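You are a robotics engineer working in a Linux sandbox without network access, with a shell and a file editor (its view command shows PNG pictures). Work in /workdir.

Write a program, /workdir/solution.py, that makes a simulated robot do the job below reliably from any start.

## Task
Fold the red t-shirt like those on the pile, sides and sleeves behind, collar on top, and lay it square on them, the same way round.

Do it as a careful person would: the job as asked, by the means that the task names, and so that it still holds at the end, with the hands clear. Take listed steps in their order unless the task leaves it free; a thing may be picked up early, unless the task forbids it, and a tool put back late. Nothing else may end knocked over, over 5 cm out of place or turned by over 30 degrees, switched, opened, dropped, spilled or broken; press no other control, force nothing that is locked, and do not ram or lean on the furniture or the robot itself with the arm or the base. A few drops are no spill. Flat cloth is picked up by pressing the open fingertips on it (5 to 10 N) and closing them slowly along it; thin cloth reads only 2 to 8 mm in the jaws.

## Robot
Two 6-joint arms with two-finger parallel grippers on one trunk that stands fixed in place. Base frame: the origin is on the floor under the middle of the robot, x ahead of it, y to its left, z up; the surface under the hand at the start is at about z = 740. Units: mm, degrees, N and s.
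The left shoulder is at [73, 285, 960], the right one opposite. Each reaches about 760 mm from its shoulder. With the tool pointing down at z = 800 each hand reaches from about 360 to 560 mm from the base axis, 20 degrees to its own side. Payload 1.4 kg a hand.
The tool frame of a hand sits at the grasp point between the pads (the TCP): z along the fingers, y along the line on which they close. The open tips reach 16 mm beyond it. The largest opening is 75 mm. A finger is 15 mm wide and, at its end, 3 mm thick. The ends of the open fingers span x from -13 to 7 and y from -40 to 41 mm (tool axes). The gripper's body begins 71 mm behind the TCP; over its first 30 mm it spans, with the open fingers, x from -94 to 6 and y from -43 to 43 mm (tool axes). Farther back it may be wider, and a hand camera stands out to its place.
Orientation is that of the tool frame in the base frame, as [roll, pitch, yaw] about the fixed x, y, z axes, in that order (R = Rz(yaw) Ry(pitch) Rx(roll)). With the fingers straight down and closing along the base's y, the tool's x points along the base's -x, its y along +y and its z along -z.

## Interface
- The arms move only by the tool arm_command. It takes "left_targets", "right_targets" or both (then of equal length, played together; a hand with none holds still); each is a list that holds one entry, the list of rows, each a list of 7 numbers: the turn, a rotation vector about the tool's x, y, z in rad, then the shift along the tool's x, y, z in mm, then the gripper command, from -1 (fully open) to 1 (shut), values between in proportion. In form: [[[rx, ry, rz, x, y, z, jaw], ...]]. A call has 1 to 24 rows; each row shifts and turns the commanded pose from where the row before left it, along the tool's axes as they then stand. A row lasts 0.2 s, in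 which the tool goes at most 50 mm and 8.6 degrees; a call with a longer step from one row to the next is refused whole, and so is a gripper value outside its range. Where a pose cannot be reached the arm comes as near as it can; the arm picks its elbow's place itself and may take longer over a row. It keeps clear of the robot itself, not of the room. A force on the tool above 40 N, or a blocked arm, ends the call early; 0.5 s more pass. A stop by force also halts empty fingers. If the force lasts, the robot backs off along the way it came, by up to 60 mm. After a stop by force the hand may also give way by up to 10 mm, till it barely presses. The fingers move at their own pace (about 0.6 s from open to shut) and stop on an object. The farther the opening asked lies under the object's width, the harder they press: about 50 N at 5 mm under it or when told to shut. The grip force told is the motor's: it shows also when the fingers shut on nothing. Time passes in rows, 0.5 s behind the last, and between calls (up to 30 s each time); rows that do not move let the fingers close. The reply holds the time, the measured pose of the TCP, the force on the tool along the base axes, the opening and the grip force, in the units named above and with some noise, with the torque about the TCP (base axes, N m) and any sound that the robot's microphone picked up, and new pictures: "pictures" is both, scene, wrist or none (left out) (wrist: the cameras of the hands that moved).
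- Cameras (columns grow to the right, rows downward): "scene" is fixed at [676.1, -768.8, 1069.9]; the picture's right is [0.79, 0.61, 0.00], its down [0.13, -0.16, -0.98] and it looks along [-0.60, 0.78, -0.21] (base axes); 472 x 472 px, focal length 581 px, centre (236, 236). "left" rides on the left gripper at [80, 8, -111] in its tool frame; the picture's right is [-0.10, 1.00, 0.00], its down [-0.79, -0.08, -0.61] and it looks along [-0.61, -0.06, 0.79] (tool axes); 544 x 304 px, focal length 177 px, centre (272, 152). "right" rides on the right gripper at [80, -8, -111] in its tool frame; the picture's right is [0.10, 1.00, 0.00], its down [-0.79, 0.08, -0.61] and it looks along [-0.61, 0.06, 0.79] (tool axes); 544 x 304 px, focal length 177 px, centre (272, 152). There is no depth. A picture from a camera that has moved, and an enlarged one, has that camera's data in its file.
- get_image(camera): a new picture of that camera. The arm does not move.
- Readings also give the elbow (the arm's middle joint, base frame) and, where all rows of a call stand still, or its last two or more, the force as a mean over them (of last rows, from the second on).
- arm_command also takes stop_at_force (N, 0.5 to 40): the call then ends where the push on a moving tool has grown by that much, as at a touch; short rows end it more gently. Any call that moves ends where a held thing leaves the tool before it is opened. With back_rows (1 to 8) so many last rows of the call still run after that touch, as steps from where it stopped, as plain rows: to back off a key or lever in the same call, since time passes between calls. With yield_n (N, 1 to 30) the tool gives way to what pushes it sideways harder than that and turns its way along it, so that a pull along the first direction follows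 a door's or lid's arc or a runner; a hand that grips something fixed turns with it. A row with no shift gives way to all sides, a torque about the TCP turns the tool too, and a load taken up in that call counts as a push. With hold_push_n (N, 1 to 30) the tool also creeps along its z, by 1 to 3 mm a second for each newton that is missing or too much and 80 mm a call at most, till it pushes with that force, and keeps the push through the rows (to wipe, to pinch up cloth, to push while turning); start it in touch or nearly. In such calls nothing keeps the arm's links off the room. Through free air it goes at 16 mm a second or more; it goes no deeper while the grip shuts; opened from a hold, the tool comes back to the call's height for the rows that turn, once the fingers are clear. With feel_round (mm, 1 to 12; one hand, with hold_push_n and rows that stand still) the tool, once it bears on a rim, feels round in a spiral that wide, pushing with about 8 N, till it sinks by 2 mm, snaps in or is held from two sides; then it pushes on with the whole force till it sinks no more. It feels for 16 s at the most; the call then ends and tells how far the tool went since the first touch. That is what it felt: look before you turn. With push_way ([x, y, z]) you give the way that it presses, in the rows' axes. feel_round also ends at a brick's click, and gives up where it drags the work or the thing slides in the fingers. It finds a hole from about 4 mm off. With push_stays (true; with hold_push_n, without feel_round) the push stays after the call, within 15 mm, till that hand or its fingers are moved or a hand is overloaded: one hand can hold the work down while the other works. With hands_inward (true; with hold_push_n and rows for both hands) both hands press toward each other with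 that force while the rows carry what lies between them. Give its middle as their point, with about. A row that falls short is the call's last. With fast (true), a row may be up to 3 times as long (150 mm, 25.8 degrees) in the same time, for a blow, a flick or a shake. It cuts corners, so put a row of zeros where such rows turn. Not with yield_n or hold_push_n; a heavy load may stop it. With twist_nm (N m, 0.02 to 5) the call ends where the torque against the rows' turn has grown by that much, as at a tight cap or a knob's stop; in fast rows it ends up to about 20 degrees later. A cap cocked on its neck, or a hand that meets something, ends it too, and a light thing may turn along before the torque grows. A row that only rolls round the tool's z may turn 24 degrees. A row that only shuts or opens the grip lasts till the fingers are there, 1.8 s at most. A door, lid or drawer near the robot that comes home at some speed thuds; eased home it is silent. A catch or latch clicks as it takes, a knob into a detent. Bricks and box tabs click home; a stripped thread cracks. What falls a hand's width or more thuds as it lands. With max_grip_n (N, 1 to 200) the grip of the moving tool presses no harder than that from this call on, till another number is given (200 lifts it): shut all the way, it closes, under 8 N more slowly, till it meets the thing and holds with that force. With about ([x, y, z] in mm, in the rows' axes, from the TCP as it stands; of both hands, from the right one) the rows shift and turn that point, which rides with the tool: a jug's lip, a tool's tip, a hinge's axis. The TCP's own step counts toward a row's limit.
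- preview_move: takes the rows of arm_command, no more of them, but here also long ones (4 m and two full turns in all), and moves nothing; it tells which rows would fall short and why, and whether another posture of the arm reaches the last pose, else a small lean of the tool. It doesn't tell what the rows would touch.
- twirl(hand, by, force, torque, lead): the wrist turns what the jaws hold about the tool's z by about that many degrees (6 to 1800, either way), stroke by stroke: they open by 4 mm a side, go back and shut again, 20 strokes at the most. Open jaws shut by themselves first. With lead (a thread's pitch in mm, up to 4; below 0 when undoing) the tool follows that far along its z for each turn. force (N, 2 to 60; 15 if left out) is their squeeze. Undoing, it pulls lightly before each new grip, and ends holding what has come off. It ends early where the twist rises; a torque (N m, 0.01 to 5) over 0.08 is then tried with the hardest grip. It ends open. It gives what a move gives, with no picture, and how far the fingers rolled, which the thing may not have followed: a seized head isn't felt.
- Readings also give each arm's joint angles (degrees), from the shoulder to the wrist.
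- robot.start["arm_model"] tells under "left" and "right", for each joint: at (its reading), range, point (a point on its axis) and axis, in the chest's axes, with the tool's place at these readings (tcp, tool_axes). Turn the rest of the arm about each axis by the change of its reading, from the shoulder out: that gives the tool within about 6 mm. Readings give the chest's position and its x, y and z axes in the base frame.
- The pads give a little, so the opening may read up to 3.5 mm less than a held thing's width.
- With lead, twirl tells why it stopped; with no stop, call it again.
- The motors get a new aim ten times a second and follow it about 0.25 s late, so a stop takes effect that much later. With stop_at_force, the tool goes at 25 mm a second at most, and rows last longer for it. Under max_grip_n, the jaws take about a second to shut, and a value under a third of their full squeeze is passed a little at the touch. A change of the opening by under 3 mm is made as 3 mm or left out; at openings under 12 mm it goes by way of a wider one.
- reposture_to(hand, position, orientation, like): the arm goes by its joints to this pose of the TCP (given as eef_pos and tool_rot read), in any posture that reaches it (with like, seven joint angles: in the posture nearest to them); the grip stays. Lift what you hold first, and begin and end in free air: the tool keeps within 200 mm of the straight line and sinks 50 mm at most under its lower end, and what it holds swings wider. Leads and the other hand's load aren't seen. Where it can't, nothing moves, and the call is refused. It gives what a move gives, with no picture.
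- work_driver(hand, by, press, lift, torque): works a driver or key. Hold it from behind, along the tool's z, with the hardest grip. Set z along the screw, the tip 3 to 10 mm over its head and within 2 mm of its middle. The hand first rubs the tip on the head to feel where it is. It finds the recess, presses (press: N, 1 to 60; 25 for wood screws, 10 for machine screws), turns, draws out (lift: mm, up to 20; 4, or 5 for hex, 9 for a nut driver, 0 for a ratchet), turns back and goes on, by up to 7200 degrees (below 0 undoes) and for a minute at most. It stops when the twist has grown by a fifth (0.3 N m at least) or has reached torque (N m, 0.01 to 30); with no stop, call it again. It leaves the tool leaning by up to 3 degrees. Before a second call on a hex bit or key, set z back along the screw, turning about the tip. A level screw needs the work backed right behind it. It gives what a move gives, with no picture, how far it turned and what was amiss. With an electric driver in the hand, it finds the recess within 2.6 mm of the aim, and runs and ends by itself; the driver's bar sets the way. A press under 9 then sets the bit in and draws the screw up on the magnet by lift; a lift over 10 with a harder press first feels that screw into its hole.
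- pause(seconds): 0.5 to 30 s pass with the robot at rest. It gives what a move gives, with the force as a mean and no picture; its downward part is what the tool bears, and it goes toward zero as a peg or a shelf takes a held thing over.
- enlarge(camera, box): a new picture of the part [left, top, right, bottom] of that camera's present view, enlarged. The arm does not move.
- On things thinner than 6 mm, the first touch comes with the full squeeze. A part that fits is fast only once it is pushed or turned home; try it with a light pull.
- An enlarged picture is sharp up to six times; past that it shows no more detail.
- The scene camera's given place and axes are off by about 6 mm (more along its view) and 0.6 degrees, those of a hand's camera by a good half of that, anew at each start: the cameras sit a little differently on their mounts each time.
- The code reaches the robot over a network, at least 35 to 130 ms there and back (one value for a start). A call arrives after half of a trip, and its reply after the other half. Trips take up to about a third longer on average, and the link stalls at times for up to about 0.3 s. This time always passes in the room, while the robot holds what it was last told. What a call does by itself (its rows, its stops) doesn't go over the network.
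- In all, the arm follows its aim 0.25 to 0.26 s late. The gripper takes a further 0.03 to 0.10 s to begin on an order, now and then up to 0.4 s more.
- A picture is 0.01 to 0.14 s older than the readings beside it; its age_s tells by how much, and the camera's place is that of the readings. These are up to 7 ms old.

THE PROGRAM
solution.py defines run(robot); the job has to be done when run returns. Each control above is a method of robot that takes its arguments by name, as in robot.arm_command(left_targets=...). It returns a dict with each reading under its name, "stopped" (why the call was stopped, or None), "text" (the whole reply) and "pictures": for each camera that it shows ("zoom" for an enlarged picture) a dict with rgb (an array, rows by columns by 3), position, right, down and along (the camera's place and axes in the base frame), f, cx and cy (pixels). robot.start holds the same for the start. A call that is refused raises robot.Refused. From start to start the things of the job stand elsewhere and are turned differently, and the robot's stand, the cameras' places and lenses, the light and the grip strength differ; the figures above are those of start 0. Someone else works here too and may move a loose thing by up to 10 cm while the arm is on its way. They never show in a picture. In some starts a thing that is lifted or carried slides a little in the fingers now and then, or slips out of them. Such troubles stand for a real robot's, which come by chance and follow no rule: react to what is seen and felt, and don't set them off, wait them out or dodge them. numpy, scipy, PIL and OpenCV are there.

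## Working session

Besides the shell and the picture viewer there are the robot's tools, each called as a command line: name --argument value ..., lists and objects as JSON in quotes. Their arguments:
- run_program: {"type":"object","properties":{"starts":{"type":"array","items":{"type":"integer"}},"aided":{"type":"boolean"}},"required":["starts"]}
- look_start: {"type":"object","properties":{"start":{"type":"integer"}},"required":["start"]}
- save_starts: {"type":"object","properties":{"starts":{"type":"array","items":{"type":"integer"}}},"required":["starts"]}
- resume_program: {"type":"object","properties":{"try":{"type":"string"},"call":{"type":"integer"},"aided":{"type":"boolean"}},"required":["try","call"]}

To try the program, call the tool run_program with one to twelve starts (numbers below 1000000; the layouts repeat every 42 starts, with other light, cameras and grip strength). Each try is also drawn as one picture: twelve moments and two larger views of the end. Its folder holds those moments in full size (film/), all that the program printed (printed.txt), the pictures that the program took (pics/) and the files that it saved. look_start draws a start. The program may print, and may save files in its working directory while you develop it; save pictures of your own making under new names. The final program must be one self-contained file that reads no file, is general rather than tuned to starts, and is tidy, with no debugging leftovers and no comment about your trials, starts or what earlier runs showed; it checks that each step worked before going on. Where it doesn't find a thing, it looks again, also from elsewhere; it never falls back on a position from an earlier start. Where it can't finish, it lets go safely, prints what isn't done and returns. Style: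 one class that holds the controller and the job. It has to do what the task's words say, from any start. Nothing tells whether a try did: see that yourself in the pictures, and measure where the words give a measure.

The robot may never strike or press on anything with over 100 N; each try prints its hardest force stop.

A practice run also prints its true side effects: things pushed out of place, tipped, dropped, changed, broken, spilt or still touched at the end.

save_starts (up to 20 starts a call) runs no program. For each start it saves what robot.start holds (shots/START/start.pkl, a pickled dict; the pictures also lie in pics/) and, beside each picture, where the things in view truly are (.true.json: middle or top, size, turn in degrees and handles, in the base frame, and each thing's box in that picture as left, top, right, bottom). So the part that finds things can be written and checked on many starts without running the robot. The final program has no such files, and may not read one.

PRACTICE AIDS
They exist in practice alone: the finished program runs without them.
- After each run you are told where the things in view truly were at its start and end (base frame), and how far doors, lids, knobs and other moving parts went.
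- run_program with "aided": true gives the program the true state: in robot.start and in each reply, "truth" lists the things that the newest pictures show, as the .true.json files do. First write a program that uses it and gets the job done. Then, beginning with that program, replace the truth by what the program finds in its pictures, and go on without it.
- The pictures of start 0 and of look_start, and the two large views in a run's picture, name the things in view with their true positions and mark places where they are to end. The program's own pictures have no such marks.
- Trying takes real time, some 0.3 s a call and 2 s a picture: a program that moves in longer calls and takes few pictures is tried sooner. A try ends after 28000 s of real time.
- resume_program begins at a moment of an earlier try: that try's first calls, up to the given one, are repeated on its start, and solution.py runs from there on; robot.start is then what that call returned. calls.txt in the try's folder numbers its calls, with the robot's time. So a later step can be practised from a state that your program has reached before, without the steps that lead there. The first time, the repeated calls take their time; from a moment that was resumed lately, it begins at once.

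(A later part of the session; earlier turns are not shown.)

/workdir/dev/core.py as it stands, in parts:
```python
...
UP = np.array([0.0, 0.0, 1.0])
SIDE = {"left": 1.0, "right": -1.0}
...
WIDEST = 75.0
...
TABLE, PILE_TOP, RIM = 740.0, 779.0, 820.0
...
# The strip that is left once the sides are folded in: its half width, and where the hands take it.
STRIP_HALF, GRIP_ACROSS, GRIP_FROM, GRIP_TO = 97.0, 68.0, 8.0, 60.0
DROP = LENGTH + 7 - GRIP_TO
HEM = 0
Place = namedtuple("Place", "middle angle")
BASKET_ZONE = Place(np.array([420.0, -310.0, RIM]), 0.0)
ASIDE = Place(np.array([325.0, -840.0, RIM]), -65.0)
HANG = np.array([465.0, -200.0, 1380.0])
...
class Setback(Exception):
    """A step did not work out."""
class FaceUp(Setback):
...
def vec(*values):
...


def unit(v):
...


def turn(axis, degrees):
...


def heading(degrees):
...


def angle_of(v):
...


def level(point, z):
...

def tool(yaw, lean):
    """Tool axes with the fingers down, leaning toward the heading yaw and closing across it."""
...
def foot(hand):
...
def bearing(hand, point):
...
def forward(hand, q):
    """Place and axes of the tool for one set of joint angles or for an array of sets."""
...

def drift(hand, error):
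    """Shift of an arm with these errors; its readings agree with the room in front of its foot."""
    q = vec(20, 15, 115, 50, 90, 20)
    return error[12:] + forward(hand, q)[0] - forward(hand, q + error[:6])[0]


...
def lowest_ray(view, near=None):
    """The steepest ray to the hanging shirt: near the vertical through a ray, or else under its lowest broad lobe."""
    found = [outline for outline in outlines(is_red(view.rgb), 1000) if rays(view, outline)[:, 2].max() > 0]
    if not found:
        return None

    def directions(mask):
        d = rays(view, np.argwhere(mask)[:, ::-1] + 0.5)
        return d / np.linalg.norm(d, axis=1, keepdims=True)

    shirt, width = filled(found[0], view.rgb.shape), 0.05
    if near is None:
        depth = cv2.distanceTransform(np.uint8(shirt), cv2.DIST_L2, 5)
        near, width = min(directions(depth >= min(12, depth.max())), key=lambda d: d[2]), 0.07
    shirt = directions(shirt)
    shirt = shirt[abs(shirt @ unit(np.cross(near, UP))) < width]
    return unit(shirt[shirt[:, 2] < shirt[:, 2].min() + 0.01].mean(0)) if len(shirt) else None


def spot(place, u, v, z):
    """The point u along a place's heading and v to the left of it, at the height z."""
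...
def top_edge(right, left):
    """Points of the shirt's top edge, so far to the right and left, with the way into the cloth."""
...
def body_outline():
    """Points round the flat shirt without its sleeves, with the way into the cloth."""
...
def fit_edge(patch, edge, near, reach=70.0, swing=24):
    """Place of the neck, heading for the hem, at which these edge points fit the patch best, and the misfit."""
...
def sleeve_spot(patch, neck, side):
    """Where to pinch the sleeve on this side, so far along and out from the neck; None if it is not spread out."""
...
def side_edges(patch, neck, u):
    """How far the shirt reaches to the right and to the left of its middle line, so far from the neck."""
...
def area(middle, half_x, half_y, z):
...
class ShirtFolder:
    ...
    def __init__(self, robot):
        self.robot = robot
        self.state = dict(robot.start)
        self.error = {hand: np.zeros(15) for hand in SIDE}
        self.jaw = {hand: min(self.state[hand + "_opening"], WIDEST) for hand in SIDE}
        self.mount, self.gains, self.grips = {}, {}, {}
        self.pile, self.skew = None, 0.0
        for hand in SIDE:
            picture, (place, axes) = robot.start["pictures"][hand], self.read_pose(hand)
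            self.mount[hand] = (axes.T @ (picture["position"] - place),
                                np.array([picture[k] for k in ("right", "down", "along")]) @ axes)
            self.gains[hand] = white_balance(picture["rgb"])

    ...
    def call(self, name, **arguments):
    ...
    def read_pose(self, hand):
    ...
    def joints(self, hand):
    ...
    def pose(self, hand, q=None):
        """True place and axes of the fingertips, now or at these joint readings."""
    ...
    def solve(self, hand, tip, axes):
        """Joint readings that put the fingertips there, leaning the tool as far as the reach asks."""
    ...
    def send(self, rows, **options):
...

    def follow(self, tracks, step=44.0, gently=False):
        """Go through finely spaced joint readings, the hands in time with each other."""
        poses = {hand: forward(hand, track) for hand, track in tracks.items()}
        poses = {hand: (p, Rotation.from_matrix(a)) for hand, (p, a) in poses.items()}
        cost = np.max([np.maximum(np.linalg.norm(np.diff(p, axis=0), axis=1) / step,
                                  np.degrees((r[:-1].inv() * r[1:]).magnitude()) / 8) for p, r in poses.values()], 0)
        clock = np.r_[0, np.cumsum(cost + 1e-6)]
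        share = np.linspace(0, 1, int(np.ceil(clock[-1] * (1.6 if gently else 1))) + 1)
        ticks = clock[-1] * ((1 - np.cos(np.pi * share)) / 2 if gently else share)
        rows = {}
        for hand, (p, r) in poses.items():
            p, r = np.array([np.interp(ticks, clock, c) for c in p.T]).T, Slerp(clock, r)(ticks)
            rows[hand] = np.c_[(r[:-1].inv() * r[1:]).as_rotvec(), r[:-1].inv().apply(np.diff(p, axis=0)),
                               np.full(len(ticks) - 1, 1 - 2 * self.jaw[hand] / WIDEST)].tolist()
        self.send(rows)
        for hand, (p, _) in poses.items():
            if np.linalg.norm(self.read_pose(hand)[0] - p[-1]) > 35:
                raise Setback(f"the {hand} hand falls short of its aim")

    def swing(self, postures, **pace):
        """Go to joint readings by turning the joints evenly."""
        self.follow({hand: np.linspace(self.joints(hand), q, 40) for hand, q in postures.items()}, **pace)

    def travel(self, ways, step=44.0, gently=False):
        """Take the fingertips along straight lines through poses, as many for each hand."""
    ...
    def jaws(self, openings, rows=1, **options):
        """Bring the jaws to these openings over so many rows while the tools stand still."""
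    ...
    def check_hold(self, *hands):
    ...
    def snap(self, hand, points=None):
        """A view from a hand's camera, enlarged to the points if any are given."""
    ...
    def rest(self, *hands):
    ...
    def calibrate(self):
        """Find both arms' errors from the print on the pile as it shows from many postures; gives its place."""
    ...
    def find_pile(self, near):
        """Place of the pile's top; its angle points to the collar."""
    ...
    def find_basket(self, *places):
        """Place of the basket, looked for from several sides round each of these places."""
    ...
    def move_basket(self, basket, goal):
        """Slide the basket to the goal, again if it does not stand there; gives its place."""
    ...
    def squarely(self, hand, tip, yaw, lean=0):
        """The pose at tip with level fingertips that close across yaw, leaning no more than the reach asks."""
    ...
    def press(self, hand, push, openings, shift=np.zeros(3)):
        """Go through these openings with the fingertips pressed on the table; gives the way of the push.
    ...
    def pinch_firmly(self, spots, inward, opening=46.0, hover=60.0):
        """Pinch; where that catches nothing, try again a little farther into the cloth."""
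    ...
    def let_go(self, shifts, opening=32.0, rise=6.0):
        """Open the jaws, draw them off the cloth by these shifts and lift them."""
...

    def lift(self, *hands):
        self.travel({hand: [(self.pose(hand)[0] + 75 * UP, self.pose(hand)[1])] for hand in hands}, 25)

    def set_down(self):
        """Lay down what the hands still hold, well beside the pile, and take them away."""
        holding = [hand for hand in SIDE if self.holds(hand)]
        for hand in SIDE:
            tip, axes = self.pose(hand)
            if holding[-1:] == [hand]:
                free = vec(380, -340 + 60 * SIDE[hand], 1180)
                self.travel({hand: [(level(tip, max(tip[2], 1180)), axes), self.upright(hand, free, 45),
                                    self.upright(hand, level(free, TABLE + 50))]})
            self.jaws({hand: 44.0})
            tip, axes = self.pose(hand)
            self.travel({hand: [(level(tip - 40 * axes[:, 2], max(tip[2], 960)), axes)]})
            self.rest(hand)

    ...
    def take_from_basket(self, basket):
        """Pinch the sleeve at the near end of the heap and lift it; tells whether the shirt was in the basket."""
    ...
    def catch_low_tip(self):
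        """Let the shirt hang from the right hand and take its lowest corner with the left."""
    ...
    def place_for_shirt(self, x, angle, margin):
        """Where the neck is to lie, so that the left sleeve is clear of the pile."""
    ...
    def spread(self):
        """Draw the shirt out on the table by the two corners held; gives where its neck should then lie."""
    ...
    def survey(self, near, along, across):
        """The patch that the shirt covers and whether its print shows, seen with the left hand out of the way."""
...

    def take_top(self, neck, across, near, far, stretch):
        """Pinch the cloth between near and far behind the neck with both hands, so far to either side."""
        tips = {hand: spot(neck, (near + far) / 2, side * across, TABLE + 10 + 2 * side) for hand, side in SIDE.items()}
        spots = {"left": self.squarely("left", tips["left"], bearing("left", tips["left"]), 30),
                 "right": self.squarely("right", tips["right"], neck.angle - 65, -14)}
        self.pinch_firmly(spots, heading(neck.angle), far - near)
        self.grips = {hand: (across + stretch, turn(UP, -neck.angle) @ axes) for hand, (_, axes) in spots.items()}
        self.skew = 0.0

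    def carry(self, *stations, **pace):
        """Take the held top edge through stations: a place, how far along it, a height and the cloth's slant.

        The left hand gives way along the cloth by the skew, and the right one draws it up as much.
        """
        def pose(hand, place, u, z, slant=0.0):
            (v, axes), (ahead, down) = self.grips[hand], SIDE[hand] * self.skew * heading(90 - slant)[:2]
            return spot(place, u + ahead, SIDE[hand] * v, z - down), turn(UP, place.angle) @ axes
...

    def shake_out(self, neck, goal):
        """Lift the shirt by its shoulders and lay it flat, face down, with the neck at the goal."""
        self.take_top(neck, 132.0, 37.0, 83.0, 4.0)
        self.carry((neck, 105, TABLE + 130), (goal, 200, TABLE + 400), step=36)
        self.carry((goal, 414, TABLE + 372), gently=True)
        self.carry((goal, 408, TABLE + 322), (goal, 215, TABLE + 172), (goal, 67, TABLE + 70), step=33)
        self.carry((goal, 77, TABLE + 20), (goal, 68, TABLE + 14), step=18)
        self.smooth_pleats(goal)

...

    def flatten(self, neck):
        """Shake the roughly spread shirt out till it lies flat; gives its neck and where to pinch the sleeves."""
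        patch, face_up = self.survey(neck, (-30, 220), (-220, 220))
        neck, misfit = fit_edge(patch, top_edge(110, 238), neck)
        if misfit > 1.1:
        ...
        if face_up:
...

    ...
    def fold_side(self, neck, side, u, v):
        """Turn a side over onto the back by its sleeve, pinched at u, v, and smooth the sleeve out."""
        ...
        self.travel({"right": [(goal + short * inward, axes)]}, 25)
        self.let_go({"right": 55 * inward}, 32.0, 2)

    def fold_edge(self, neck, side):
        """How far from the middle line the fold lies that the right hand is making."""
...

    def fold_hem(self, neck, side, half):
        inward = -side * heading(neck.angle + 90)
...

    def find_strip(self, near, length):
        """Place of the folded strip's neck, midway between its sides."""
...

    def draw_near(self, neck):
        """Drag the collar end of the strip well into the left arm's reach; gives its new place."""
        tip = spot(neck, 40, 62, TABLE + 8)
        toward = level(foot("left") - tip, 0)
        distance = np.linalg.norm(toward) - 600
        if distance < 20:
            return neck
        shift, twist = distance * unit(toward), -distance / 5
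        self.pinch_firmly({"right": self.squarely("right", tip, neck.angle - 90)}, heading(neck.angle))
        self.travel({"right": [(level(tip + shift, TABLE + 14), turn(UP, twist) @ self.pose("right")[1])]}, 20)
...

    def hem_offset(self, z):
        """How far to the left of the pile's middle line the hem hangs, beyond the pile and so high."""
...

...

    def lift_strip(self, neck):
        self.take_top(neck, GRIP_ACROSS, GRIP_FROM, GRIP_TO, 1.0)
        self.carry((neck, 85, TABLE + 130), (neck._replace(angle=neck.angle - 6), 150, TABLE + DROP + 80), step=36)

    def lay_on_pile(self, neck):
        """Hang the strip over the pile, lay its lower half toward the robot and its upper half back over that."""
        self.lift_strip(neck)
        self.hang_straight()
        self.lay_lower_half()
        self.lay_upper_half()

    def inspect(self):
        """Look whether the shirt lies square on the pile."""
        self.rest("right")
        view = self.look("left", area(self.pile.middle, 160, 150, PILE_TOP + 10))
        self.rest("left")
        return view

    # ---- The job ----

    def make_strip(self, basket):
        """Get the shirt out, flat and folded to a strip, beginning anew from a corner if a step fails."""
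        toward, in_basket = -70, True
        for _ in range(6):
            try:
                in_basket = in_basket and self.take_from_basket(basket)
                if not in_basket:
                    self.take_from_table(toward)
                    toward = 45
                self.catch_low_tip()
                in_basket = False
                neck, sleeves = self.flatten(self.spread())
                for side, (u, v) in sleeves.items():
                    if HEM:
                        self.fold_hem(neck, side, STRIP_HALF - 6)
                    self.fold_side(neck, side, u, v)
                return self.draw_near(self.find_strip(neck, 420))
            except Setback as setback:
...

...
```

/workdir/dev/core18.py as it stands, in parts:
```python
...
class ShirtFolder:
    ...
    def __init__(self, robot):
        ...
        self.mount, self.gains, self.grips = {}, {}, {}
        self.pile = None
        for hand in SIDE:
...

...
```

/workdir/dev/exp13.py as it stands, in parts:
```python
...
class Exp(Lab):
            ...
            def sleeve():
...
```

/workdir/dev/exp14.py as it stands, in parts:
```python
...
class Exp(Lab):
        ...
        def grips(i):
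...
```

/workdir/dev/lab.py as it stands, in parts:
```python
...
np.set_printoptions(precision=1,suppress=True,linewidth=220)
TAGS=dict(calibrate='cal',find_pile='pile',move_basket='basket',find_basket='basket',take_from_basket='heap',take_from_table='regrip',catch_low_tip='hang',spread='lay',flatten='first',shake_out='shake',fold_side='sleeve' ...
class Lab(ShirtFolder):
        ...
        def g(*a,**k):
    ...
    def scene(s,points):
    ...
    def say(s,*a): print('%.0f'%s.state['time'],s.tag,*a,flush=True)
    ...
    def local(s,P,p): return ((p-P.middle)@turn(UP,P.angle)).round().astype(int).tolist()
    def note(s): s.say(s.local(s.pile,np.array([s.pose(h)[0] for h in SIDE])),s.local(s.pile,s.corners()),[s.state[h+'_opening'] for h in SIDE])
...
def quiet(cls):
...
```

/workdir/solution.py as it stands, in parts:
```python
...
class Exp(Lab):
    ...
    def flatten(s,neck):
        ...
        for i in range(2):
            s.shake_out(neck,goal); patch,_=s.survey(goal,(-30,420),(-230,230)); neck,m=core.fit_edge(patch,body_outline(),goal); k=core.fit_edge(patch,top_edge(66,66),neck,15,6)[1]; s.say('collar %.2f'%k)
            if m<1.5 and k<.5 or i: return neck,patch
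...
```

```bash
cd /workdir; python3 - <<'E'
import re
s=open('dev/core.py').read()
def rep(a,b,n=1):
    global s
    assert s.count(a)>=1,a
    s=s.replace(a,b)
def cut(a,b,new):
    global s
    i=s.index(a); j=s.index(b,i); s=s[:i]+new+s[j:]
rep("HEM = 0\n","")
rep("97.0, 68.0, 8.0, 60.0","94.0, 68.0, 8.0, 60.0")
rep('''    """The steepest ray to the hanging shirt: near the vertical through a ray, or else under its lowest broad lobe."""''',
'''    """The steepest ray to the hanging shirt: near the vertical through a ray, or else under its lowest broad lobe.

    Of two lobes that hang about equally low, the one on the right is the hem's and the other a sleeve.
    """''')
rep('''        near, width = min(directions(depth >= min(12, depth.max())), key=lambda d: d[2]), 0.07
''','''        broad, right = directions(depth >= min(12, depth.max())), heading(angle_of(HANG - view.eye) - 90)
        near, width = broad[np.argmin(broad[:, 2] - np.interp(broad @ right, [0.03, 0.11], [0, 0.07]))], 0.07
''')
rep("self.pile, self.skew = None, 0.0","self.pile = None")
cut("    def follow(self","    def swing(self",'''    def follow(self, tracks, step=44.0, gently=False):
        """Go through finely spaced joint readings, taking them up again where the hands stop short."""
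        for _ in range(3):
            self.send(rows_along(tracks, self.jaw, step, gently))
            gaps = np.max([np.linalg.norm(forward(h, t)[0] - self.read_pose(h)[0], axis=1) for h, t in tracks.items()], 0)
            if gaps[-1] < 30:
                return
            tracks = {hand: [self.joints(hand), *track[np.argmin(gaps):]] for hand, track in tracks.items()}
        raise Setback("a hand falls short of its aim")

''')
rep('''def drift(hand, error):''','''def rows_along(tracks, openings, step, gently):
    """The rows that take the hands along these tracks of joint readings, in time with each other."""
    poses = {hand: forward(hand, track) for hand, track in tracks.items()}
    poses = {hand: (p, Rotation.from_matrix(a)) for hand, (p, a) in poses.items()}
    cost = np.max([np.maximum(np.linalg.norm(np.diff(p, axis=0), axis=1) / step,
                              np.degrees((r[:-1].inv() * r[1:]).magnitude()) / 8) for p, r in poses.values()], 0)
    clock = np.r_[0, np.cumsum(cost + 1e-6)]
    share = np.linspace(0, 1, int(np.ceil(clock[-1] * (1.6 if gently else 1))) + 1)
    ticks = clock[-1] * ((1 - np.cos(np.pi * share)) / 2 if gently else share)
    rows = {}
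    for hand, (p, r) in poses.items():
        p, r = np.array([np.interp(ticks, clock, c) for c in p.T]).T, Slerp(clock, r)(ticks)
        rows[hand] = np.c_[(r[:-1].inv() * r[1:]).as_rotvec(), r[:-1].inv().apply(np.diff(p, axis=0)),
                           np.full(len(ticks) - 1, 1 - 2 * openings[hand] / WIDEST)].tolist()
    return rows


def drift(hand, error):''')
cut("    def take_top(self","    def shake_out(self",'''    def take_top(self, neck, across, near, far, stretch):
        """Pinch the cloth between near and far from the neck with both hands, so far to either side."""
        tips = {hand: spot(neck, (near + far) / 2, side * across, neck.middle[2] + 10 + 2 * side)
                for hand, side in SIDE.items()}
        spots = {"left": self.squarely("left", tips["left"], bearing("left", tips["left"]), 30),
                 "right": self.squarely("right", tips["right"], neck.angle - 65, -14)}
        self.pinch_firmly(spots, np.sign(far) * heading(neck.angle), abs(far - near))
        self.grips = {hand: (across + stretch, turn(UP, -neck.angle) @ axes) for hand, (_, axes) in spots.items()}

    def carry(self, place, *stations, **pace):
        """Take the held top edge through stations, each so far along a place and so high over it."""
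        self.travel({hand: [(spot(place, u, SIDE[hand] * v, place.middle[2] + z), turn(UP, place.angle) @ axes)
                            for u, z in stations] for hand, (v, axes) in self.grips.items()}, **pace)
        self.check_hold(*SIDE)

''')
cut("        self.carry((neck, 105","    def flatten(self",'''        self.carry(Place(neck.middle, neck.angle), (105, 130), (170, 310), step=36)
        self.carry(goal, (414, 372), gently=True)
        self.carry(goal, (408, 322), (215, 172), (67, 70), step=33)
        self.carry(goal, (77, 20), (68, 14), step=18)
        for hand in SIDE:
            self.press(hand, 4.0, np.interp(range(11), [3, 9], [0, 60]), -22 * heading(goal.angle))
        self.travel({hand: [(self.pose(hand)[0] + 75 * UP, self.pose(hand)[1])] for hand in SIDE}, 25)

''')
rep("self.carry(Place(neck.middle, neck.angle), (105, 130), (170, 310), step=36)","self.carry(neck, (105, 130), (190, 400), step=36)")
cut("    def lift(self","    def set_down(self","")
cut("    def fold_hem(self","    def find_strip(self","")
rep('''                    if HEM:
                        self.fold_hem(neck, side, STRIP_HALF - 6)
''',"")
rep('''        toward = level(foot("left") - tip, 0)
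        distance = np.linalg.norm(toward) - 600
        if distance < 20:
            return neck
        shift, twist = distance * unit(toward), -distance / 5
''','''        reach = level(tip - foot("left"), 0)
        if np.linalg.norm(reach) < 640 and tip[0] > 255:
            return neck
        goal = vec(275, foot("left")[1] - 570, 0)
        shift = level(goal - tip, 0)
        twist = -shift[1] / 5
''')
rep("self.let_go({\"right\": 55 * inward}, 32.0, 2)","self.let_go({\"right\": 55 * inward}, 32.0, self.sleeve_rise)")
cut("    def hem_offset(self","    def inspect(self",'''    def lift_strip(self, neck):
        """Take the strip by its collar end and let it hang."""
        self.take_top(neck, GRIP_ACROSS, GRIP_FROM, GRIP_TO, 1.0)
        self.carry(neck, (85, 130), (150, DROP + 85), step=36)

    def lay_lower_half(self, touch=15, kind="C"):
        self.carry(self.pile, (touch + 10, DROP + 42), gently=True)
        self.call("pause", seconds=0.7)
        way = {"C": [(0, 4), (55, 24), (112, 62), (155, 115)], "S": [(0, 8), (55, 60), (120, 135)],
               "D": [(0, -2), (70, 14), (140, 48), (190, 100)]}[kind]
        self.carry(self.pile, *[(max(touch - back, -150), DROP - down) for back, down in way], (-148, DROP - 165), step=28)

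    def lay_upper_half(self, end=40):
        self.carry(self.pile, (-140, 168), (-55, 140), (end - 27, 85), (end + 4, 48), (end, 30), step=28)

    def release(self, stroke=90):
        self.jaws({hand: 30.0 for hand in SIDE})
        ahead, poses = heading(self.pile.angle), {hand: self.pose(hand) for hand in SIDE}
        self.travel({hand: [(tip + stroke * ahead - 4 * UP, axes), (tip + (stroke + 25) * ahead - 100 * axes[:, 2], axes)]
                     for hand, (tip, axes) in poses.items()}, 25)

    def lay_on_pile(self, neck):
        """Hang the strip over the pile, lay its lower half toward the robot and its upper half back over that."""
        self.lift_strip(neck)
        self.lay_lower_half()
        self.lay_upper_half()
        self.release()

    def pat(self):
        """Press the folded shirt flat with the open fingers."""
        self.jaw["right"] = 70.0
        way = [(spot(self.pile, u, v, PILE_TOP + z), tool(self.pile.angle, 0))
               for u, v in ((20, 0), (-35, 0), (-88, -35), (-88, 35)) for z in (70, 12, 70)]
        self.swing({"right": self.solve("right", way[0][0] + 50 * UP, way[0][1])})
        self.travel({"right": way}, 30)

''')
open('dev/core.py','w').write(s)
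s=open('dev/lab.py').read()
cut("    def hem_offset","    def fold_edge","")
rep("fold_hem='hem',","")
rep("hang_straight='straight',","pat='pat',release='release',")
open('dev/lab.py','w').write(s)
E
cat tools/f.py; cat dev/fake.py | head -70; cat dev/dry.py
```

```text
import sys; sys.path.insert(0,'/workdir/dev')
from dry import *
FAIL=os.environ.get('FAIL','')
class D(solution.Exp):
    fails=0
    def snap(s,h,points=None): return None
    def survey(s,N,U,V):
        s.jaw={h:0. for h in SIDE}; s.swing({"left": s.solve("left", vec(380, 70, 1000), tool(-70, 25))}); s.look('right',region(N,U,V,TABLE))
        h=[(0,0),(-3,25),(-13,51),(33,132),(92,238),(185,198),(169,162),(418,152)] if s.tag in('first','flat','regrip') else [(0,0),(-3,25),(-13,51),(8,88),(410,95)]
        pts=h+[(u,-v) for u,v in h[::-1]]
        if s.tag=='regrip': pts=[(0,0),(-13,51),(92,238),(185,198),(420,110),(110,-200),(33,-132),(-13,-51)]; N=Place(vec(297,-400,740),35)
        return filled(np.int32([spot(N,u,v,0)[:2]-CHART_ORIGIN for u,v in pts]),CHART_SIZE[::-1]),False
    def check_hold(s,*h):
        if s.tag==FAIL and s.fails<2: s.fails+=1; raise Setback('test')
    def calibrate(s):
        s.jaw={h:0. for h in SIDE}; s.rest(*SIDE); return np.array(s.things['pile']['centre'])-[52,0,0]
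    def find_pile(s,n): s.look('left',area(n,150,150,780)); P=s.things['pile']; return Place(level(P['centre'],PILE_TOP),P['yaw']+90)
    def find_basket(s,n,*a):
        s.look('right',area(n.middle,150,130,790)); B=s.things['basket']; return Place(level(B['centre'],RIM),(B['yaw']+90)%180-90) if n is BASKET_ZONE else n
    def take_from_basket(s,b):
        old=core.chart; rgb=np.zeros(CHART_SIZE[::-1]+(3,),np.uint8); cv2.fillPoly(rgb,[np.int32([spot(b,u,v,0)[:2]-CHART_ORIGIN for u,v in((-89,-53),(60,-60),(60,60),(-40,60))])],(200,50,50))
        core.chart=lambda *a:(rgb,None); r=super().take_from_basket(b); core.chart=old; return r
    def inspect(s): s.rest('right'); s.look("left", area(s.pile.middle, 160, 150, PILE_TOP + 10)); s.rest('left')
    def sight_low_tip(s,b=None):
        p,R=s.pose('left'); e=p+R@vec(80,0,-127); s.things['shirt']['own_corners'][0]=[410,-170,950]; return e,unit(vec(410,-170,950)-e)
import traceback
for n in map(int,sys.argv[1:]):
    os.makedirs(f'/tmp/fk/start{n}',exist_ok=True); os.chdir(f'/tmp/fk/start{n}'); f=Fake(n); j=f.job=D(f); print('=====',n,j.things['pile']['centre'],j.things['pile']['yaw']+90,end=' ')
    try: j.job()
    except Exception: print('Error',j.tag,traceback.format_exc()[-350:].replace('\n',' '))
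    print('===== t',round(f.st['time']))
"""kinematic stand-in, to check that a program's moves are reachable and rows legal"""
import sys,os; sys.path.insert(0,'/workdir/dev')
from base import *
import json
class Fake:
    class Refused(Exception): pass
    def __init__(s,n):
        s.start=pickle.load(open(f'/workdir/shots/{n%42}/start.pkl','rb')); T={}
        for c in ['left','right']:
            for t in json.load(open(f'/workdir/shots/{n%42}/pics/000_{c}.true.json'))['things']: T[(t['name'],tuple(t['centre']))]=t
        s.start['truth']=list(T.values()); s.st=dict(s.start); s.hook=None; s.verbose=True
    def arm_command(s,left_targets=None,right_targets=None,**kw):
        k=3 if kw.get('fast') else 1; n=0
        for h,t in (('left',left_targets),('right',right_targets)):
            if t is None: continue
            assert len(t[0])<=24; n=len(t[0])
            p=np.array(s.st[h+'_eef_pos'],float); R=Rot.from_euler('xyz',s.st[h+'_tool_rot'],degrees=True).as_matrix(); worst=99
            for r in t[0]:
                r=np.array(r); assert np.linalg.norm(r[3:6])<=50*k and np.degrees(np.linalg.norm(r[:3]))<=8.6*k and abs(r[6])<=1,r
                p=p+R@r[3:6]; R=R@Rot.from_rotvec(r[:3]).as_matrix(); worst=min(worst,margin(h,p,R))
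            if worst<1: print('FAKE margin',h,worst,p,ik(h,p,R))
            s.st[h+'_eef_pos']=p.round(1).tolist(); s.st[h+'_tool_rot']=Rot.from_matrix(R).as_euler('xyz',degrees=True).round(2).tolist()
            s.st[h+'_opening']=max(4,(1-r[6])*37.5); q=ik(h,p,R)
            if q is not None: s.st[h+'_joint angles']=np.insert(q,2,0).tolist()
        s.st['time']+=0.2*n+0.6
        if s.hook: s.hook(s)
        return dict(s.st,stopped=None)
    def get_image(s,camera): return dict(s.st,stopped=None)
    def enlarge(s,camera,box): return dict(s.st,stopped=None,pictures={'zoom':s.start['pictures'][camera]})
    def pause(s,seconds): s.st['time']+=seconds; return dict(s.st,stopped=None)
"""kinematic dry run of solution.Exp: checks rows, reach and clearances"""
import sys,os,json,pickle; sys.path[:0]=['/workdir/dev','/workdir']
import solution,core
from core import *
def spheres(p,R):
    L=[(0,0,0,10),(0,0,-35,25),(-15,20,-86,24),(-15,-20,-86,24),(-72,20,-86,24),(-72,-20,-86,24),(80,0,-111,22),(-44,0,-140,40)]
    L=np.array(L,float); return p+L[:,:3]@R.T,L[:,3]
def slack(q): return min((q-LOW).min(),(HIGH-q).min(),q[2]-BEND-12)
class Fake:
    class Refused(Exception): pass
    def __init__(s,n):
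        s.start=pickle.load(open(f'/workdir/shots/{n%42}/start.pkl','rb')); T={}
        for c in ['left','right']:
            for t in json.load(open(f'/workdir/shots/{n%42}/pics/000_{c}.true.json'))['things']: T[(t['name'],tuple(t['centre']))]=t
        s.start['truth']=list(T.values()); s.st=dict(s.start); s.job=None
    def P(s,h): return np.array(s.st[h+'_eef_pos'],float),Rotation.from_euler('xyz',s.st[h+'_tool_rot'],degrees=True).as_matrix()
    def arm_command(s,left_targets=None,right_targets=None,**kw):
        T={h:t[0] for h,t in(('left',left_targets),('right',right_targets)) if t}; n=len(next(iter(T.values()))); assert n<=24 and all(len(t)==n for t in T.values())
        P={h:s.P(h) for h in SIDE}; bad={}
        def flag(k,v):
            if v<0: bad[k]=min(bad.get(k,0),round(v))
        pile=s.job.things['pile']
        for i in range(n):
            for h,t in T.items():
                r=np.array(t[i]); assert np.linalg.norm(r[3:6])<=50 and np.degrees(np.linalg.norm(r[:3]))<=8.6 and abs(r[6])<=1,r
                p,R=P[h]; P[h]=p,R=(p+R@r[3:6],R@Rotation.from_rotvec(r[:3]).as_matrix()); flag(h+' limit',slack(inverse(h,p,R))+.5)
                c,rad=spheres(p,R); flag(h+' table',min((c[:,2]-rad-740)[c[:,0]>180],default=1)); flag(h+' body',min((c[:,0]-rad-95)[(abs(c[:,1])<400)&(c[:,2]<960)&(c[:,2]>760)],default=1))
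                d=(c-pile['centre'])@turn(UP,pile['yaw']); flag(h+' pile',(np.linalg.norm(np.maximum(np.c_[abs(d[:,:2])-[95,115],c[:,2]-782],0),axis=1)-rad).min())
            (a,ra),(b,rb)=spheres(*P['left']),spheres(*P['right']); flag('hands',(np.linalg.norm(a[:,None]-b,axis=2)-ra[:,None]-rb).min()-8)
        if bad: print('FAKE',s.job.tag,bad)
        for h,t in T.items():
            p,R=P[h]
            if kw.get("hold_push_n"): p=p-12*UP
            s.st[h+'_eef_pos']=p.round(1).tolist(); s.st[h+'_tool_rot']=Rotation.from_matrix(R).as_euler('xyz',degrees=True).round(3).tolist(); s.st[h+'_opening']=max(4,(1-t[-1][6])*37.5)
        s.st['time']+=0.2*n+0.6; return dict(s.st,stopped=None)
    def pause(s,seconds): s.st['time']+=seconds; return dict(s.st,stopped=None)
```

```bash
cd /workdir; python3 - <<'E'
s=open('dev/core.py').read()
s=s.replace('''        goal = vec(275, foot("left")[1] - 570, 0)
        shift = level(goal - tip, 0)
''','''        shift = vec(275 - tip[0], max(-570 - reach[1], 0), 0)
''')
open('dev/core.py','w').write(s)
E
cat > dev/exp23.py <<'E'
import sys; sys.path.insert(0,'/workdir/dev')
from lab import *
#      half rise order                      regrip stroke
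PLAN={169:(93,2,'C15 S0 D45 C15',40),170:(96,-6,'S0 D45 C15 S0',20),171:(93,-6,'D45 C15 S0 D45',40),
      172:(96,2,'C15 D45 S0 C15',55),173:(93,2,'S0 C15 D45 S0',40),174:(96,-6,'D45 S0 C15 D45',20),
      175:(93,-6,'C15 T15 S0 C15',40),176:(96,2,'S0 T15 C15 S0',55),177:(93,2,'D45 T15 C15 D45',20),
      178:(96,-6,'C15 S0 T15 C15',40),179:(93,-6,'S0 C15 T15 S0',55),180:(93,-6,'C15 D45 T15 C15',40)}
class Exp(Lab):
    def job(s):
        s.plan=PLAN[s.no]; s.say(s.plan); half,s.sleeve_rise,order,stroke=s.plan; core.STRIP_HALF=float(half); order=order.split()
        s.pile=s.find_pile(s.calibrate()+vec(50,0,0)); s.rest('left'); home=s.find_basket(BASKET_ZONE); basket=s.move_basket(home,ASIDE)
        s.take_from_basket(basket); s.catch_low_tip(); neck,patch=s.flatten(s.spread())
        for side in (-1,1): s.fold_side(neck,side,*(sleeve_spot(patch,neck,side) or (105,175)))
        neck=s.draw_near(s.find_strip(neck,420)); s.lift_strip(neck); P=s.pile
        for i,o in enumerate(order[:3]):
            if i: s.carry(P,(10,130),(0,300))
            s.land(o)
        s.release(); s.inspect(); s.tag='again'; s.N=P
        s.take_top(Place(level(P.middle,PILE_TOP+6),P.angle),GRIP_ACROSS,44.,96.,1.); s.carry(P,(40,130),(10,300)); s.land(order[3]); s.release(stroke); s.pat(); s.inspect()
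    def land(s,o):
        P=s.pile; g=dict(s.grips); s.tag='lower'
        if o[0]=='T': s.grips={h:(v,turn(UP,-22*SIDE[h])@a) for h,(v,a) in g.items()}
        s.lay_lower_half(int(o[1:]),o[0].replace('T','C')); s.grips=g; s.say(o); s.note()
        if not s.dry: s.snap('right')
        s.lay_upper_half(); s.note(); T=s.things.get('shirt')
        if not s.dry: s.say(o,'box',s.local(P,np.array(T['corners'])+s.off),T['top_z']); s.snap('right'); s.scene(area(P.middle,150,150,790))
    def call(s,name,**a):
        r=super().call(name,**a)
        if name=='pause' and s.tag=='lower' and not s.dry: s.snap('right'); s.say('hanging'); s.note()
        return r
    def find_strip(s,near,length):
        patch,_=s.survey(near,(-30,length),(-130,150)); neck,m=core.fit_edge(patch,top_edge(66,66),near); r,l=side_edges(patch,neck,[40,60,80]); mid=(l-r)/2
        return Place(spot(neck,0,mid.mean(),TABLE),neck.angle)
    def flatten(s,neck):
        patch,up=s.survey(neck,(-30,220),(-220,220)); neck,m=core.fit_edge(patch,top_edge(110,238),neck); goal=s.place_for_shirt(264,20,268)
        if m>1.1: raise Setback('shoulders')
        for i in range(2):
            s.shake_out(neck,goal); patch,_=s.survey(goal,(-30,420),(-230,230)); neck,m=core.fit_edge(patch,body_outline(),goal); k=core.fit_edge(patch,top_edge(66,66),neck,15,6)[1]; s.say('collar %.2f'%k)
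            if m<1.5 and k<.55 or i: return neck,patch
run=quiet(Exp)
E
cp dev/exp23.py solution.py; python3 -W ignore tools/f.py 169 170 171 172 173 174 175 176 177 178 179 180 | grep -oE "===== .{0,48}|FAKE.*|Error.*|Not done.*|Beginning.*|SHORT.*"
```

```text
===== 169 [361.0, -17.0, 771.0] 0.0 0 cal (93, 2, 'C15
===== t 261
===== 170 [368.0, 5.0, 771.0] 1.0 0 cal (96, -6, 'S0 D
===== t 243
===== 171 [360.0, -21.0, 771.0] 9.0 0 cal (93, -6, 'D4
===== t 257
===== 172 [355.0, -13.0, 771.0] -6.0 0 cal (96, 2, 'C1
FAKE pat {'hands': -1}
FAKE pat {'hands': -1}
===== t 261
===== 173 [357.0, -35.0, 771.0] 12.0 0 cal (93, 2, 'S0
===== t 255
===== 174 [358.0, -30.0, 771.0] 1.0 0 cal (96, -6, 'D4
===== t 260
===== 175 [348.0, -7.0, 771.0] 5.0 0 cal (93, -6, 'C15
===== t 256
===== 176 [346.0, -44.0, 771.0] -3.0 0 cal (96, 2, 'S0
===== t 251
===== 177 [349.0, -31.0, 771.0] -2.0 0 cal (93, 2, 'D4
===== t 259
===== 178 [354.0, -7.0, 771.0] -6.0 0 cal (96, -6, 'C1
FAKE pat {'hands': -2}
===== t 251
===== 179 [359.0, -45.0, 771.0] 2.0 0 cal (93, -6, 'S0
===== t 257
===== 180 [340.0, 11.0, 771.0] -1.0 0 cal (93, -6, 'C1
===== t 245
```

```bash
cd /workdir; python3 - <<'E'
s=open('dev/core.py').read()
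s=s.replace('''        self.jaw["right"] = 70.0
''','''        self.rest("left")
        self.jaw["right"] = 70.0
''')
open('dev/core.py','w').write(s)
E
python3 -W ignore tools/f.py 172 178 | grep -oE "===== .{0,48}|FAKE.*|Error.*|Not done.*|Beginning.*|SHORT.*"; cp dev/core.py dev/core23.py
```

```text
===== 172 [355.0, -13.0, 771.0] -6.0 0 cal (96, 2, 'C1
===== t 264
===== 178 [354.0, -7.0, 771.0] -6.0 0 cal (96, -6, 'C1
===== t 254
```

run_program --starts '[169,170,171,172,173,174,175,176,177,178,179,180]' --aided true

```text
start 169: the program ran to its end; ended at 386 s after 211 calls; force stops 0; side effects: none; picture: runs/023_start169/film.png
truly, at the start (base frame, mm): red t-shirt middle [413.0, -298.0, 776.0], its own corners (two of the hem, then the upper outer ends) [[394.0, -221.0, 745.0], [415.0, -291.0, 745.0], [325.0, -365.0, 745.0], [479.0, -230.0, 745.0]], the middle of its top edge [406.0, -386.0, 749.0], 20% lying open; folded red t-shirt middle [361.0, -18.0, 771.0], turned -90.0 degrees; folded red t-shirt middle [371.0, -14.0, 750.0], turned -92.0 degrees; shirt basket middle [403.0, -297.0, 780.0], turned -169.0 degrees
truly, at the end (base frame, mm): red t-shirt middle [310.0, -5.0, 784.0], its own corners (two of the hem, then the upper outer ends) [[346.0, 86.0, 744.0], [361.0, -93.0, 790.0], [337.0, -43.0, 794.0], [265.0, 33.0, 788.0]], the middle of its top edge [430.0, -32.0, 783.0], 33% lying open; folded red t-shirt middle [362.0, -18.0, 771.0], turned -90.0 degrees; folded red t-shirt middle [371.0, -14.0, 750.0], turned -92.0 degrees
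truly, parts that move: room light switch turns from -12 (shut) to 12 (open) degrees: 12 at the start, 12 to 12 on the way, 12 at the end

start 170: the program ran to its end; ended at 352 s after 204 calls; force stops 0; side effects: none; picture: runs/023_start170/film.png
truly, at the start (base frame, mm): red t-shirt middle [456.0, -306.0, 776.0], its own corners (two of the hem, then the upper outer ends) [[452.0, -227.0, 745.0], [459.0, -299.0, 745.0], [356.0, -353.0, 745.0], [533.0, -252.0, 745.0]], the middle of its top edge [430.0, -390.0, 749.0], 20% lying open; shirt basket middle [446.0, -303.0, 780.0], turned 179.0 degrees; folded red t-shirt middle [368.0, 5.0, 771.0], turned -89.0 degrees; folded red t-shirt middle [378.0, 9.0, 750.0], turned -91.0 degrees
truly, at the end (base frame, mm): red t-shirt middle [313.0, 12.0, 790.0], its own corners (two of the hem, then the upper outer ends) [[349.0, 92.0, 780.0], [368.0, -74.0, 792.0], [350.0, -27.0, 792.0], [261.0, 82.0, 789.0]], the middle of its top edge [443.0, 9.0, 783.0], 32% lying open; folded red t-shirt middle [369.0, 5.0, 771.0], turned -89.0 degrees; folded red t-shirt middle [378.0, 9.0, 750.0], turned -91.0 degrees
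truly, parts that move: white card box right front ear turns from 90 (shut) to 0 (open) degrees: -0 at the start, -0 to -0 on the way, -0 at the end; white card box right side turns from 90 (shut) to 0 (open) degrees: -0 at the start, -0 to -0 on the way, -0 at the end; white card box front wall turns from 90 (shut) to 0 (open) degrees: -0 at the start, -0 to -0 on the way, -0 at the end; white card box wall top turns from 90 (shut) to 0 (open) degrees: -0 at the start, -0 to -0 on the way, -0 at the end; white card box inner wall turns from 90 (shut) to 0 (open) degrees: -0 at the start, -0 to -0 on the way, -0 at the end; white card box right back ear turns from 90 (shut) to 0 (open) degrees: 0 at the start, 0 to 0 on the way, 0 at the end; white card box right lid wing turns from 90 (shut) to 0 (open) degrees: 0 at the start, 0 to 0 on the way, 0 at the end; white card box lid turns from 90 (shut) to 0 (open) degrees: 0 at the start, 0 to 0 on the way, 0 at the end

start 171: the program ran to its end; ended at 459 s after 237 calls; force stops 0; side effects: none; picture: runs/023_start171/film.png
truly, at the start (base frame, mm): red t-shirt middle [465.0, -320.0, 776.0], its own corners (two of the hem, then the upper outer ends) [[488.0, -244.0, 745.0], [471.0, -314.0, 745.0], [355.0, -331.0, 745.0], [556.0, -295.0, 745.0]], the middle of its top edge [413.0, -390.0, 749.0], 21% lying open; folded red t-shirt middle [360.0, -20.0, 771.0], turned -81.0 degrees; folded red t-shirt middle [371.0, -9.0, 750.0], turned -84.0 degrees; shirt basket middle [457.0, -313.0, 780.0], turned 159.0 degrees
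truly, at the end (base frame, mm): red t-shirt middle [297.0, -24.0, 788.0], its own corners (two of the hem, then the upper outer ends) [[337.0, 81.0, 742.0], [381.0, -78.0, 788.0], [293.0, -46.0, 795.0], [224.0, 88.0, 762.0]], the middle of its top edge [375.0, -35.0, 783.0], 31% lying open; folded red t-shirt middle [360.0, -21.0, 771.0], turned -81.0 degrees; folded red t-shirt middle [371.0, -9.0, 750.0], turned -84.0 degrees
truly, parts that move: room light switch turns from -12 (shut) to 12 (open) degrees: 12 at the start, 12 to 12 on the way, 12 at the end

start 172: the program ran to its end; ended at 357 s after 201 calls; force stops 0; side effects: none; picture: runs/023_start172/film.png
truly, at the start (base frame, mm): red t-shirt middle [437.0, -317.0, 776.0], its own corners (two of the hem, then the upper outer ends) [[441.0, -237.0, 745.0], [441.0, -310.0, 745.0], [333.0, -354.0, 745.0], [519.0, -271.0, 745.0]], the middle of its top edge [404.0, -398.0, 749.0], 21% lying open; folded red t-shirt middle [355.0, -13.0, 771.0], turned -96.0 degrees; folded red t-shirt middle [365.0, -16.0, 750.0], turned -99.0 degrees; shirt basket middle [428.0, -313.0, 780.0], turned 173.0 degrees
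truly, at the end (base frame, mm): red t-shirt middle [297.0, 15.0, 783.0], its own corners (two of the hem, then the upper outer ends) [[279.0, 117.0, 742.0], [322.0, -105.0, 780.0], [286.0, -65.0, 786.0], [270.0, 74.0, 791.0]], the middle of its top edge [431.0, -18.0, 783.0], 37% lying open; folded red t-shirt middle [356.0, -13.0, 771.0], turned -96.0 degrees; folded red t-shirt middle [365.0, -16.0, 750.0], turned -99.0 degrees
truly, parts that move: room light switch turns from -12 (shut) to 12 (open) degrees: 12 at the start, 12 to 12 on the way, 12 at the end

start 173: the program ran to its end; ended at 427 s after 233 calls; force stops 0; side effects: none; picture: runs/023_start173/film.png
truly, at the start (base frame, mm): red t-shirt middle [416.0, -349.0, 776.0], its own corners (two of the hem, then the upper outer ends) [[393.0, -273.0, 745.0], [418.0, -341.0, 745.0], [332.0, -420.0, 745.0], [478.0, -277.0, 745.0]], the middle of its top edge [413.0, -436.0, 749.0], 21% lying open; folded red t-shirt middle [357.0, -35.0, 771.0], turned -78.0 degrees; shirt basket middle [406.0, -348.0, 780.0], turned -166.0 degrees; folded red t-shirt middle [367.0, -22.0, 750.0], turned -81.0 degrees
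truly, at the end (base frame, mm): red t-shirt middle [309.0, -49.0, 785.0], its own corners (two of the hem, then the upper outer ends) [[250.0, 91.0, 742.0], [309.0, -146.0, 768.0], [278.0, -163.0, 750.0], [400.0, 15.0, 782.0]], the middle of its top edge [439.0, -79.0, 783.0], 38% lying open; folded red t-shirt middle [357.0, -35.0, 771.0], turned -78.0 degrees; folded red t-shirt middle [367.0, -22.0, 750.0], turned -81.0 degrees
truly, parts that move: room light switch turns from -12 (shut) to 12 (open) degrees: 12 at the start, 12 to 12 on the way, 12 at the end

start 174: the program ran to its end; ended at 394 s after 213 calls; force stops 0; side effects: none; picture: runs/023_start174/film.png
truly, at the start (base frame, mm): red t-shirt middle [417.0, -299.0, 776.0], its own corners (two of the hem, then the upper outer ends) [[426.0, -220.0, 745.0], [422.0, -292.0, 745.0], [312.0, -331.0, 745.0], [502.0, -257.0, 745.0]], the middle of its top edge [380.0, -378.0, 749.0], 21% lying open; folded red t-shirt middle [358.0, -30.0, 771.0], turned -89.0 degrees; folded red t-shirt middle [368.0, -26.0, 750.0], turned -92.0 degrees; shirt basket middle [408.0, -294.0, 780.0], turned 171.0 degrees
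truly, at the end (base frame, mm): red t-shirt middle [304.0, -30.0, 790.0], its own corners (two of the hem, then the upper outer ends) [[333.0, 61.0, 772.0], [332.0, -125.0, 742.0], [330.0, -28.0, 794.0], [250.0, 25.0, 789.0]], the middle of its top edge [403.0, -45.0, 783.0], 31% lying open; folded red t-shirt middle [358.0, -30.0, 771.0], turned -89.0 degrees; folded red t-shirt middle [368.0, -26.0, 750.0], turned -92.0 degrees
truly, parts that move: room light switch turns from -12 (shut) to 12 (open) degrees: 12 at the start, 12 to 12 on the way, 12 at the end

start 175: the program ran to its end; ended at 363 s after 204 calls; force stops 0; side effects: none; picture: runs/023_start175/film.png
truly, at the start (base frame, mm): red t-shirt middle [448.0, -340.0, 776.0], its own corners (two of the hem, then the upper outer ends) [[454.0, -261.0, 745.0], [453.0, -333.0, 745.0], [345.0, -376.0, 745.0], [531.0, -295.0, 745.0]], the middle of its top edge [415.0, -421.0, 749.0], 21% lying open; folded red t-shirt middle [348.0, -7.0, 771.0], turned -85.0 degrees; folded red t-shirt middle [360.0, 1.0, 750.0], turned -87.0 degrees; shirt basket middle [439.0, -336.0, 780.0], turned 173.0 degrees
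truly, at the end (base frame, mm): red t-shirt middle [288.0, -11.0, 792.0], its own corners (two of the hem, then the upper outer ends) [[311.0, 66.0, 783.0], [358.0, -107.0, 781.0], [265.0, -91.0, 792.0], [226.0, 39.0, 780.0]], the middle of its top edge [393.0, -10.0, 783.0], 30% lying open; folded red t-shirt middle [348.0, -7.0, 771.0], turned -85.0 degrees; folded red t-shirt middle [360.0, 1.0, 750.0], turned -87.0 degrees
truly, parts that move: room light switch turns from -12 (shut) to 12 (open) degrees: 12 at the start, 12 to 12 on the way, 12 at the end

start 176: the program ran to its end; ended at 314 s after 165 calls; force stops 0; side effects: none; picture: runs/023_start176/film.png
truly, at the start (base frame, mm): red t-shirt middle [457.0, -334.0, 776.0], its own corners (two of the hem, then the upper outer ends) [[477.0, -257.0, 745.0], [463.0, -328.0, 745.0], [348.0, -350.0, 745.0], [547.0, -305.0, 745.0]], the middle of its top edge [409.0, -407.0, 749.0], 21% lying open; shirt basket middle [449.0, -328.0, 780.0], turned 162.0 degrees; folded red t-shirt middle [346.0, -44.0, 771.0], turned -93.0 degrees; folded red t-shirt middle [356.0, -44.0, 750.0], turned -95.0 degrees
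truly, at the end (base frame, mm): red t-shirt middle [393.0, -320.0, 764.0], its own corners (two of the hem, then the upper outer ends) [[402.0, -312.0, 742.0], [538.0, -436.0, 758.0], [275.0, -259.0, 747.0], [398.0, -229.0, 742.0]], the middle of its top edge [382.0, -259.0, 752.0], 29% lying open; folded red t-shirt middle [346.0, -44.0, 771.0], turned -93.0 degrees; folded red t-shirt middle [356.0, -44.0, 750.0], turned -95.0 degrees
truly, parts that move: room light switch turns from -12 (shut) to 12 (open) degrees: 12 at the start, 12 to 12 on the way, 12 at the end

start 177: the program ran to its end; ended at 398 s after 213 calls; force stops 0; side effects: none; picture: runs/023_start177/film.png
truly, at the start (base frame, mm): red t-shirt middle [454.0, -301.0, 776.0], its own corners (two of the hem, then the upper outer ends) [[434.0, -224.0, 745.0], [456.0, -294.0, 745.0], [367.0, -368.0, 745.0], [519.0, -233.0, 745.0]], the middle of its top edge [447.0, -389.0, 749.0], 21% lying open; shirt basket middle [444.0, -300.0, 780.0], turned -169.0 degrees; folded red t-shirt middle [349.0, -31.0, 771.0], turned -92.0 degrees; folded red t-shirt middle [359.0, -30.0, 750.0], turned -95.0 degrees
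truly, at the end (base frame, mm): red t-shirt middle [287.0, -33.0, 789.0], its own corners (two of the hem, then the upper outer ends) [[373.0, 63.0, 777.0], [346.0, -153.0, 742.0], [286.0, -36.0, 791.0], [242.0, 86.0, 742.0]], the middle of its top edge [365.0, -49.0, 786.0], 31% lying open; folded red t-shirt middle [349.0, -31.0, 771.0], turned -92.0 degrees; folded red t-shirt middle [359.0, -30.0, 750.0], turned -95.0 degrees
truly, parts that move: white card box right front ear turns from 90 (shut) to 0 (open) degrees: -0 at the start, -0 to -0 on the way, -0 at the end; white card box right side turns from 90 (shut) to 0 (open) degrees: -0 at the start, -0 to -0 on the way, -0 at the end; white card box front wall turns from 90 (shut) to 0 (open) degrees: -0 at the start, -0 to -0 on the way, -0 at the end; white card box wall top turns from 90 (shut) to 0 (open) degrees: -0 at the start, -0 to -0 on the way, -0 at the end; white card box inner wall turns from 90 (shut) to 0 (open) degrees: -0 at the start, -0 to -0 on the way, -0 at the end; white card box right lid wing turns from 90 (shut) to 0 (open) degrees: 0 at the start, 0 to 0 on the way, 0 at the end; white card box right back ear turns from 90 (shut) to 0 (open) degrees: 0 at the start, 0 to 0 on the way, 0 at the end; white card box lid turns from 90 (shut) to 0 (open) degrees: 0 at the start, 0 to 0 on the way, 0 at the end

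start 178: the program ran to its end; ended at 387 s after 211 calls; force stops 0; side effects: none; picture: runs/023_start178/film.png
truly, at the start (base frame, mm): red t-shirt middle [445.0, -310.0, 776.0], its own corners (two of the hem, then the upper outer ends) [[436.0, -231.0, 745.0], [448.0, -303.0, 745.0], [350.0, -365.0, 745.0], [518.0, -251.0, 745.0]], the middle of its top edge [427.0, -396.0, 749.0], 21% lying open; folded red t-shirt middle [354.0, -7.0, 771.0], turned -96.0 degrees; folded red t-shirt middle [364.0, -9.0, 750.0], turned -98.0 degrees; shirt basket middle [435.0, -308.0, 780.0], turned -177.0 degrees
truly, at the end (base frame, mm): red t-shirt middle [303.0, 9.0, 791.0], its own corners (two of the hem, then the upper outer ends) [[236.0, -56.0, 754.0], [388.0, -57.0, 789.0], [348.0, -27.0, 794.0], [252.0, 50.0, 779.0]], the middle of its top edge [433.0, -7.0, 785.0], 29% lying open; folded red t-shirt middle [355.0, -7.0, 771.0], turned -96.0 degrees; folded red t-shirt middle [364.0, -9.0, 750.0], turned -98.0 degrees
truly, parts that move: room light switch turns from -12 (shut) to 12 (open) degrees: 12 at the start, 12 to 12 on the way, 12 at the end

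start 179: the program ran to its end; ended at 447 s after 235 calls; force stops 0; side effects: none; picture: runs/023_start179/film.png
truly, at the start (base frame, mm): red t-shirt middle [433.0, -331.0, 776.0], its own corners (two of the hem, then the upper outer ends) [[400.0, -259.0, 745.0], [434.0, -323.0, 745.0], [360.0, -413.0, 745.0], [484.0, -251.0, 745.0]], the middle of its top edge [443.0, -418.0, 749.0], 20% lying open; folded red t-shirt middle [359.0, -45.0, 771.0], turned -88.0 degrees; folded red t-shirt middle [369.0, -40.0, 750.0], turned -90.0 degrees; shirt basket middle [424.0, -331.0, 780.0], turned -158.0 degrees
truly, at the end (base frame, mm): red t-shirt middle [309.0, -36.0, 789.0], its own corners (two of the hem, then the upper outer ends) [[311.0, 89.0, 741.0], [356.0, -131.0, 784.0], [317.0, -67.0, 800.0], [262.0, 56.0, 786.0]], the middle of its top edge [403.0, -88.0, 783.0], 33% lying open; folded red t-shirt middle [359.0, -45.0, 771.0], turned -88.0 degrees; folded red t-shirt middle [369.0, -40.0, 750.0], turned -90.0 degrees
truly, parts that move: room light switch turns from -12 (shut) to 12 (open) degrees: 12 at the start, 12 to 12 on the way, 12 at the end

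start 180: the program ran to its end; ended at 368 s after 198 calls; force stops 0; side effects: none; picture: runs/023_start180/film.png
truly, at the start (base frame, mm): red t-shirt middle [463.0, -308.0, 776.0], its own corners (two of the hem, then the upper outer ends) [[483.0, -231.0, 745.0], [468.0, -303.0, 745.0], [354.0, -324.0, 745.0], [553.0, -280.0, 745.0]], the middle of its top edge [414.0, -381.0, 749.0], 21% lying open; folded red t-shirt middle [340.0, 11.0, 771.0], turned -91.0 degrees; folded red t-shirt middle [350.0, 13.0, 750.0], turned -94.0 degrees; shirt basket middle [455.0, -302.0, 780.0], turned 162.0 degrees
truly, at the end (base frame, mm): red t-shirt middle [285.0, 20.0, 792.0], its own corners (two of the hem, then the upper outer ends) [[347.0, 76.0, 783.0], [335.0, -66.0, 789.0], [316.0, 17.0, 803.0], [222.0, 133.0, 752.0]], the middle of its top edge [371.0, 21.0, 785.0], 30% lying open; folded red t-shirt middle [340.0, 11.0, 771.0], turned -91.0 degrees; folded red t-shirt middle [350.0, 13.0, 750.0], turned -94.0 degrees
truly, parts that move: room light switch turns from -12 (shut) to 12 (open) degrees: 12 at the start, 12 to 12 on the way, 12 at the end
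```

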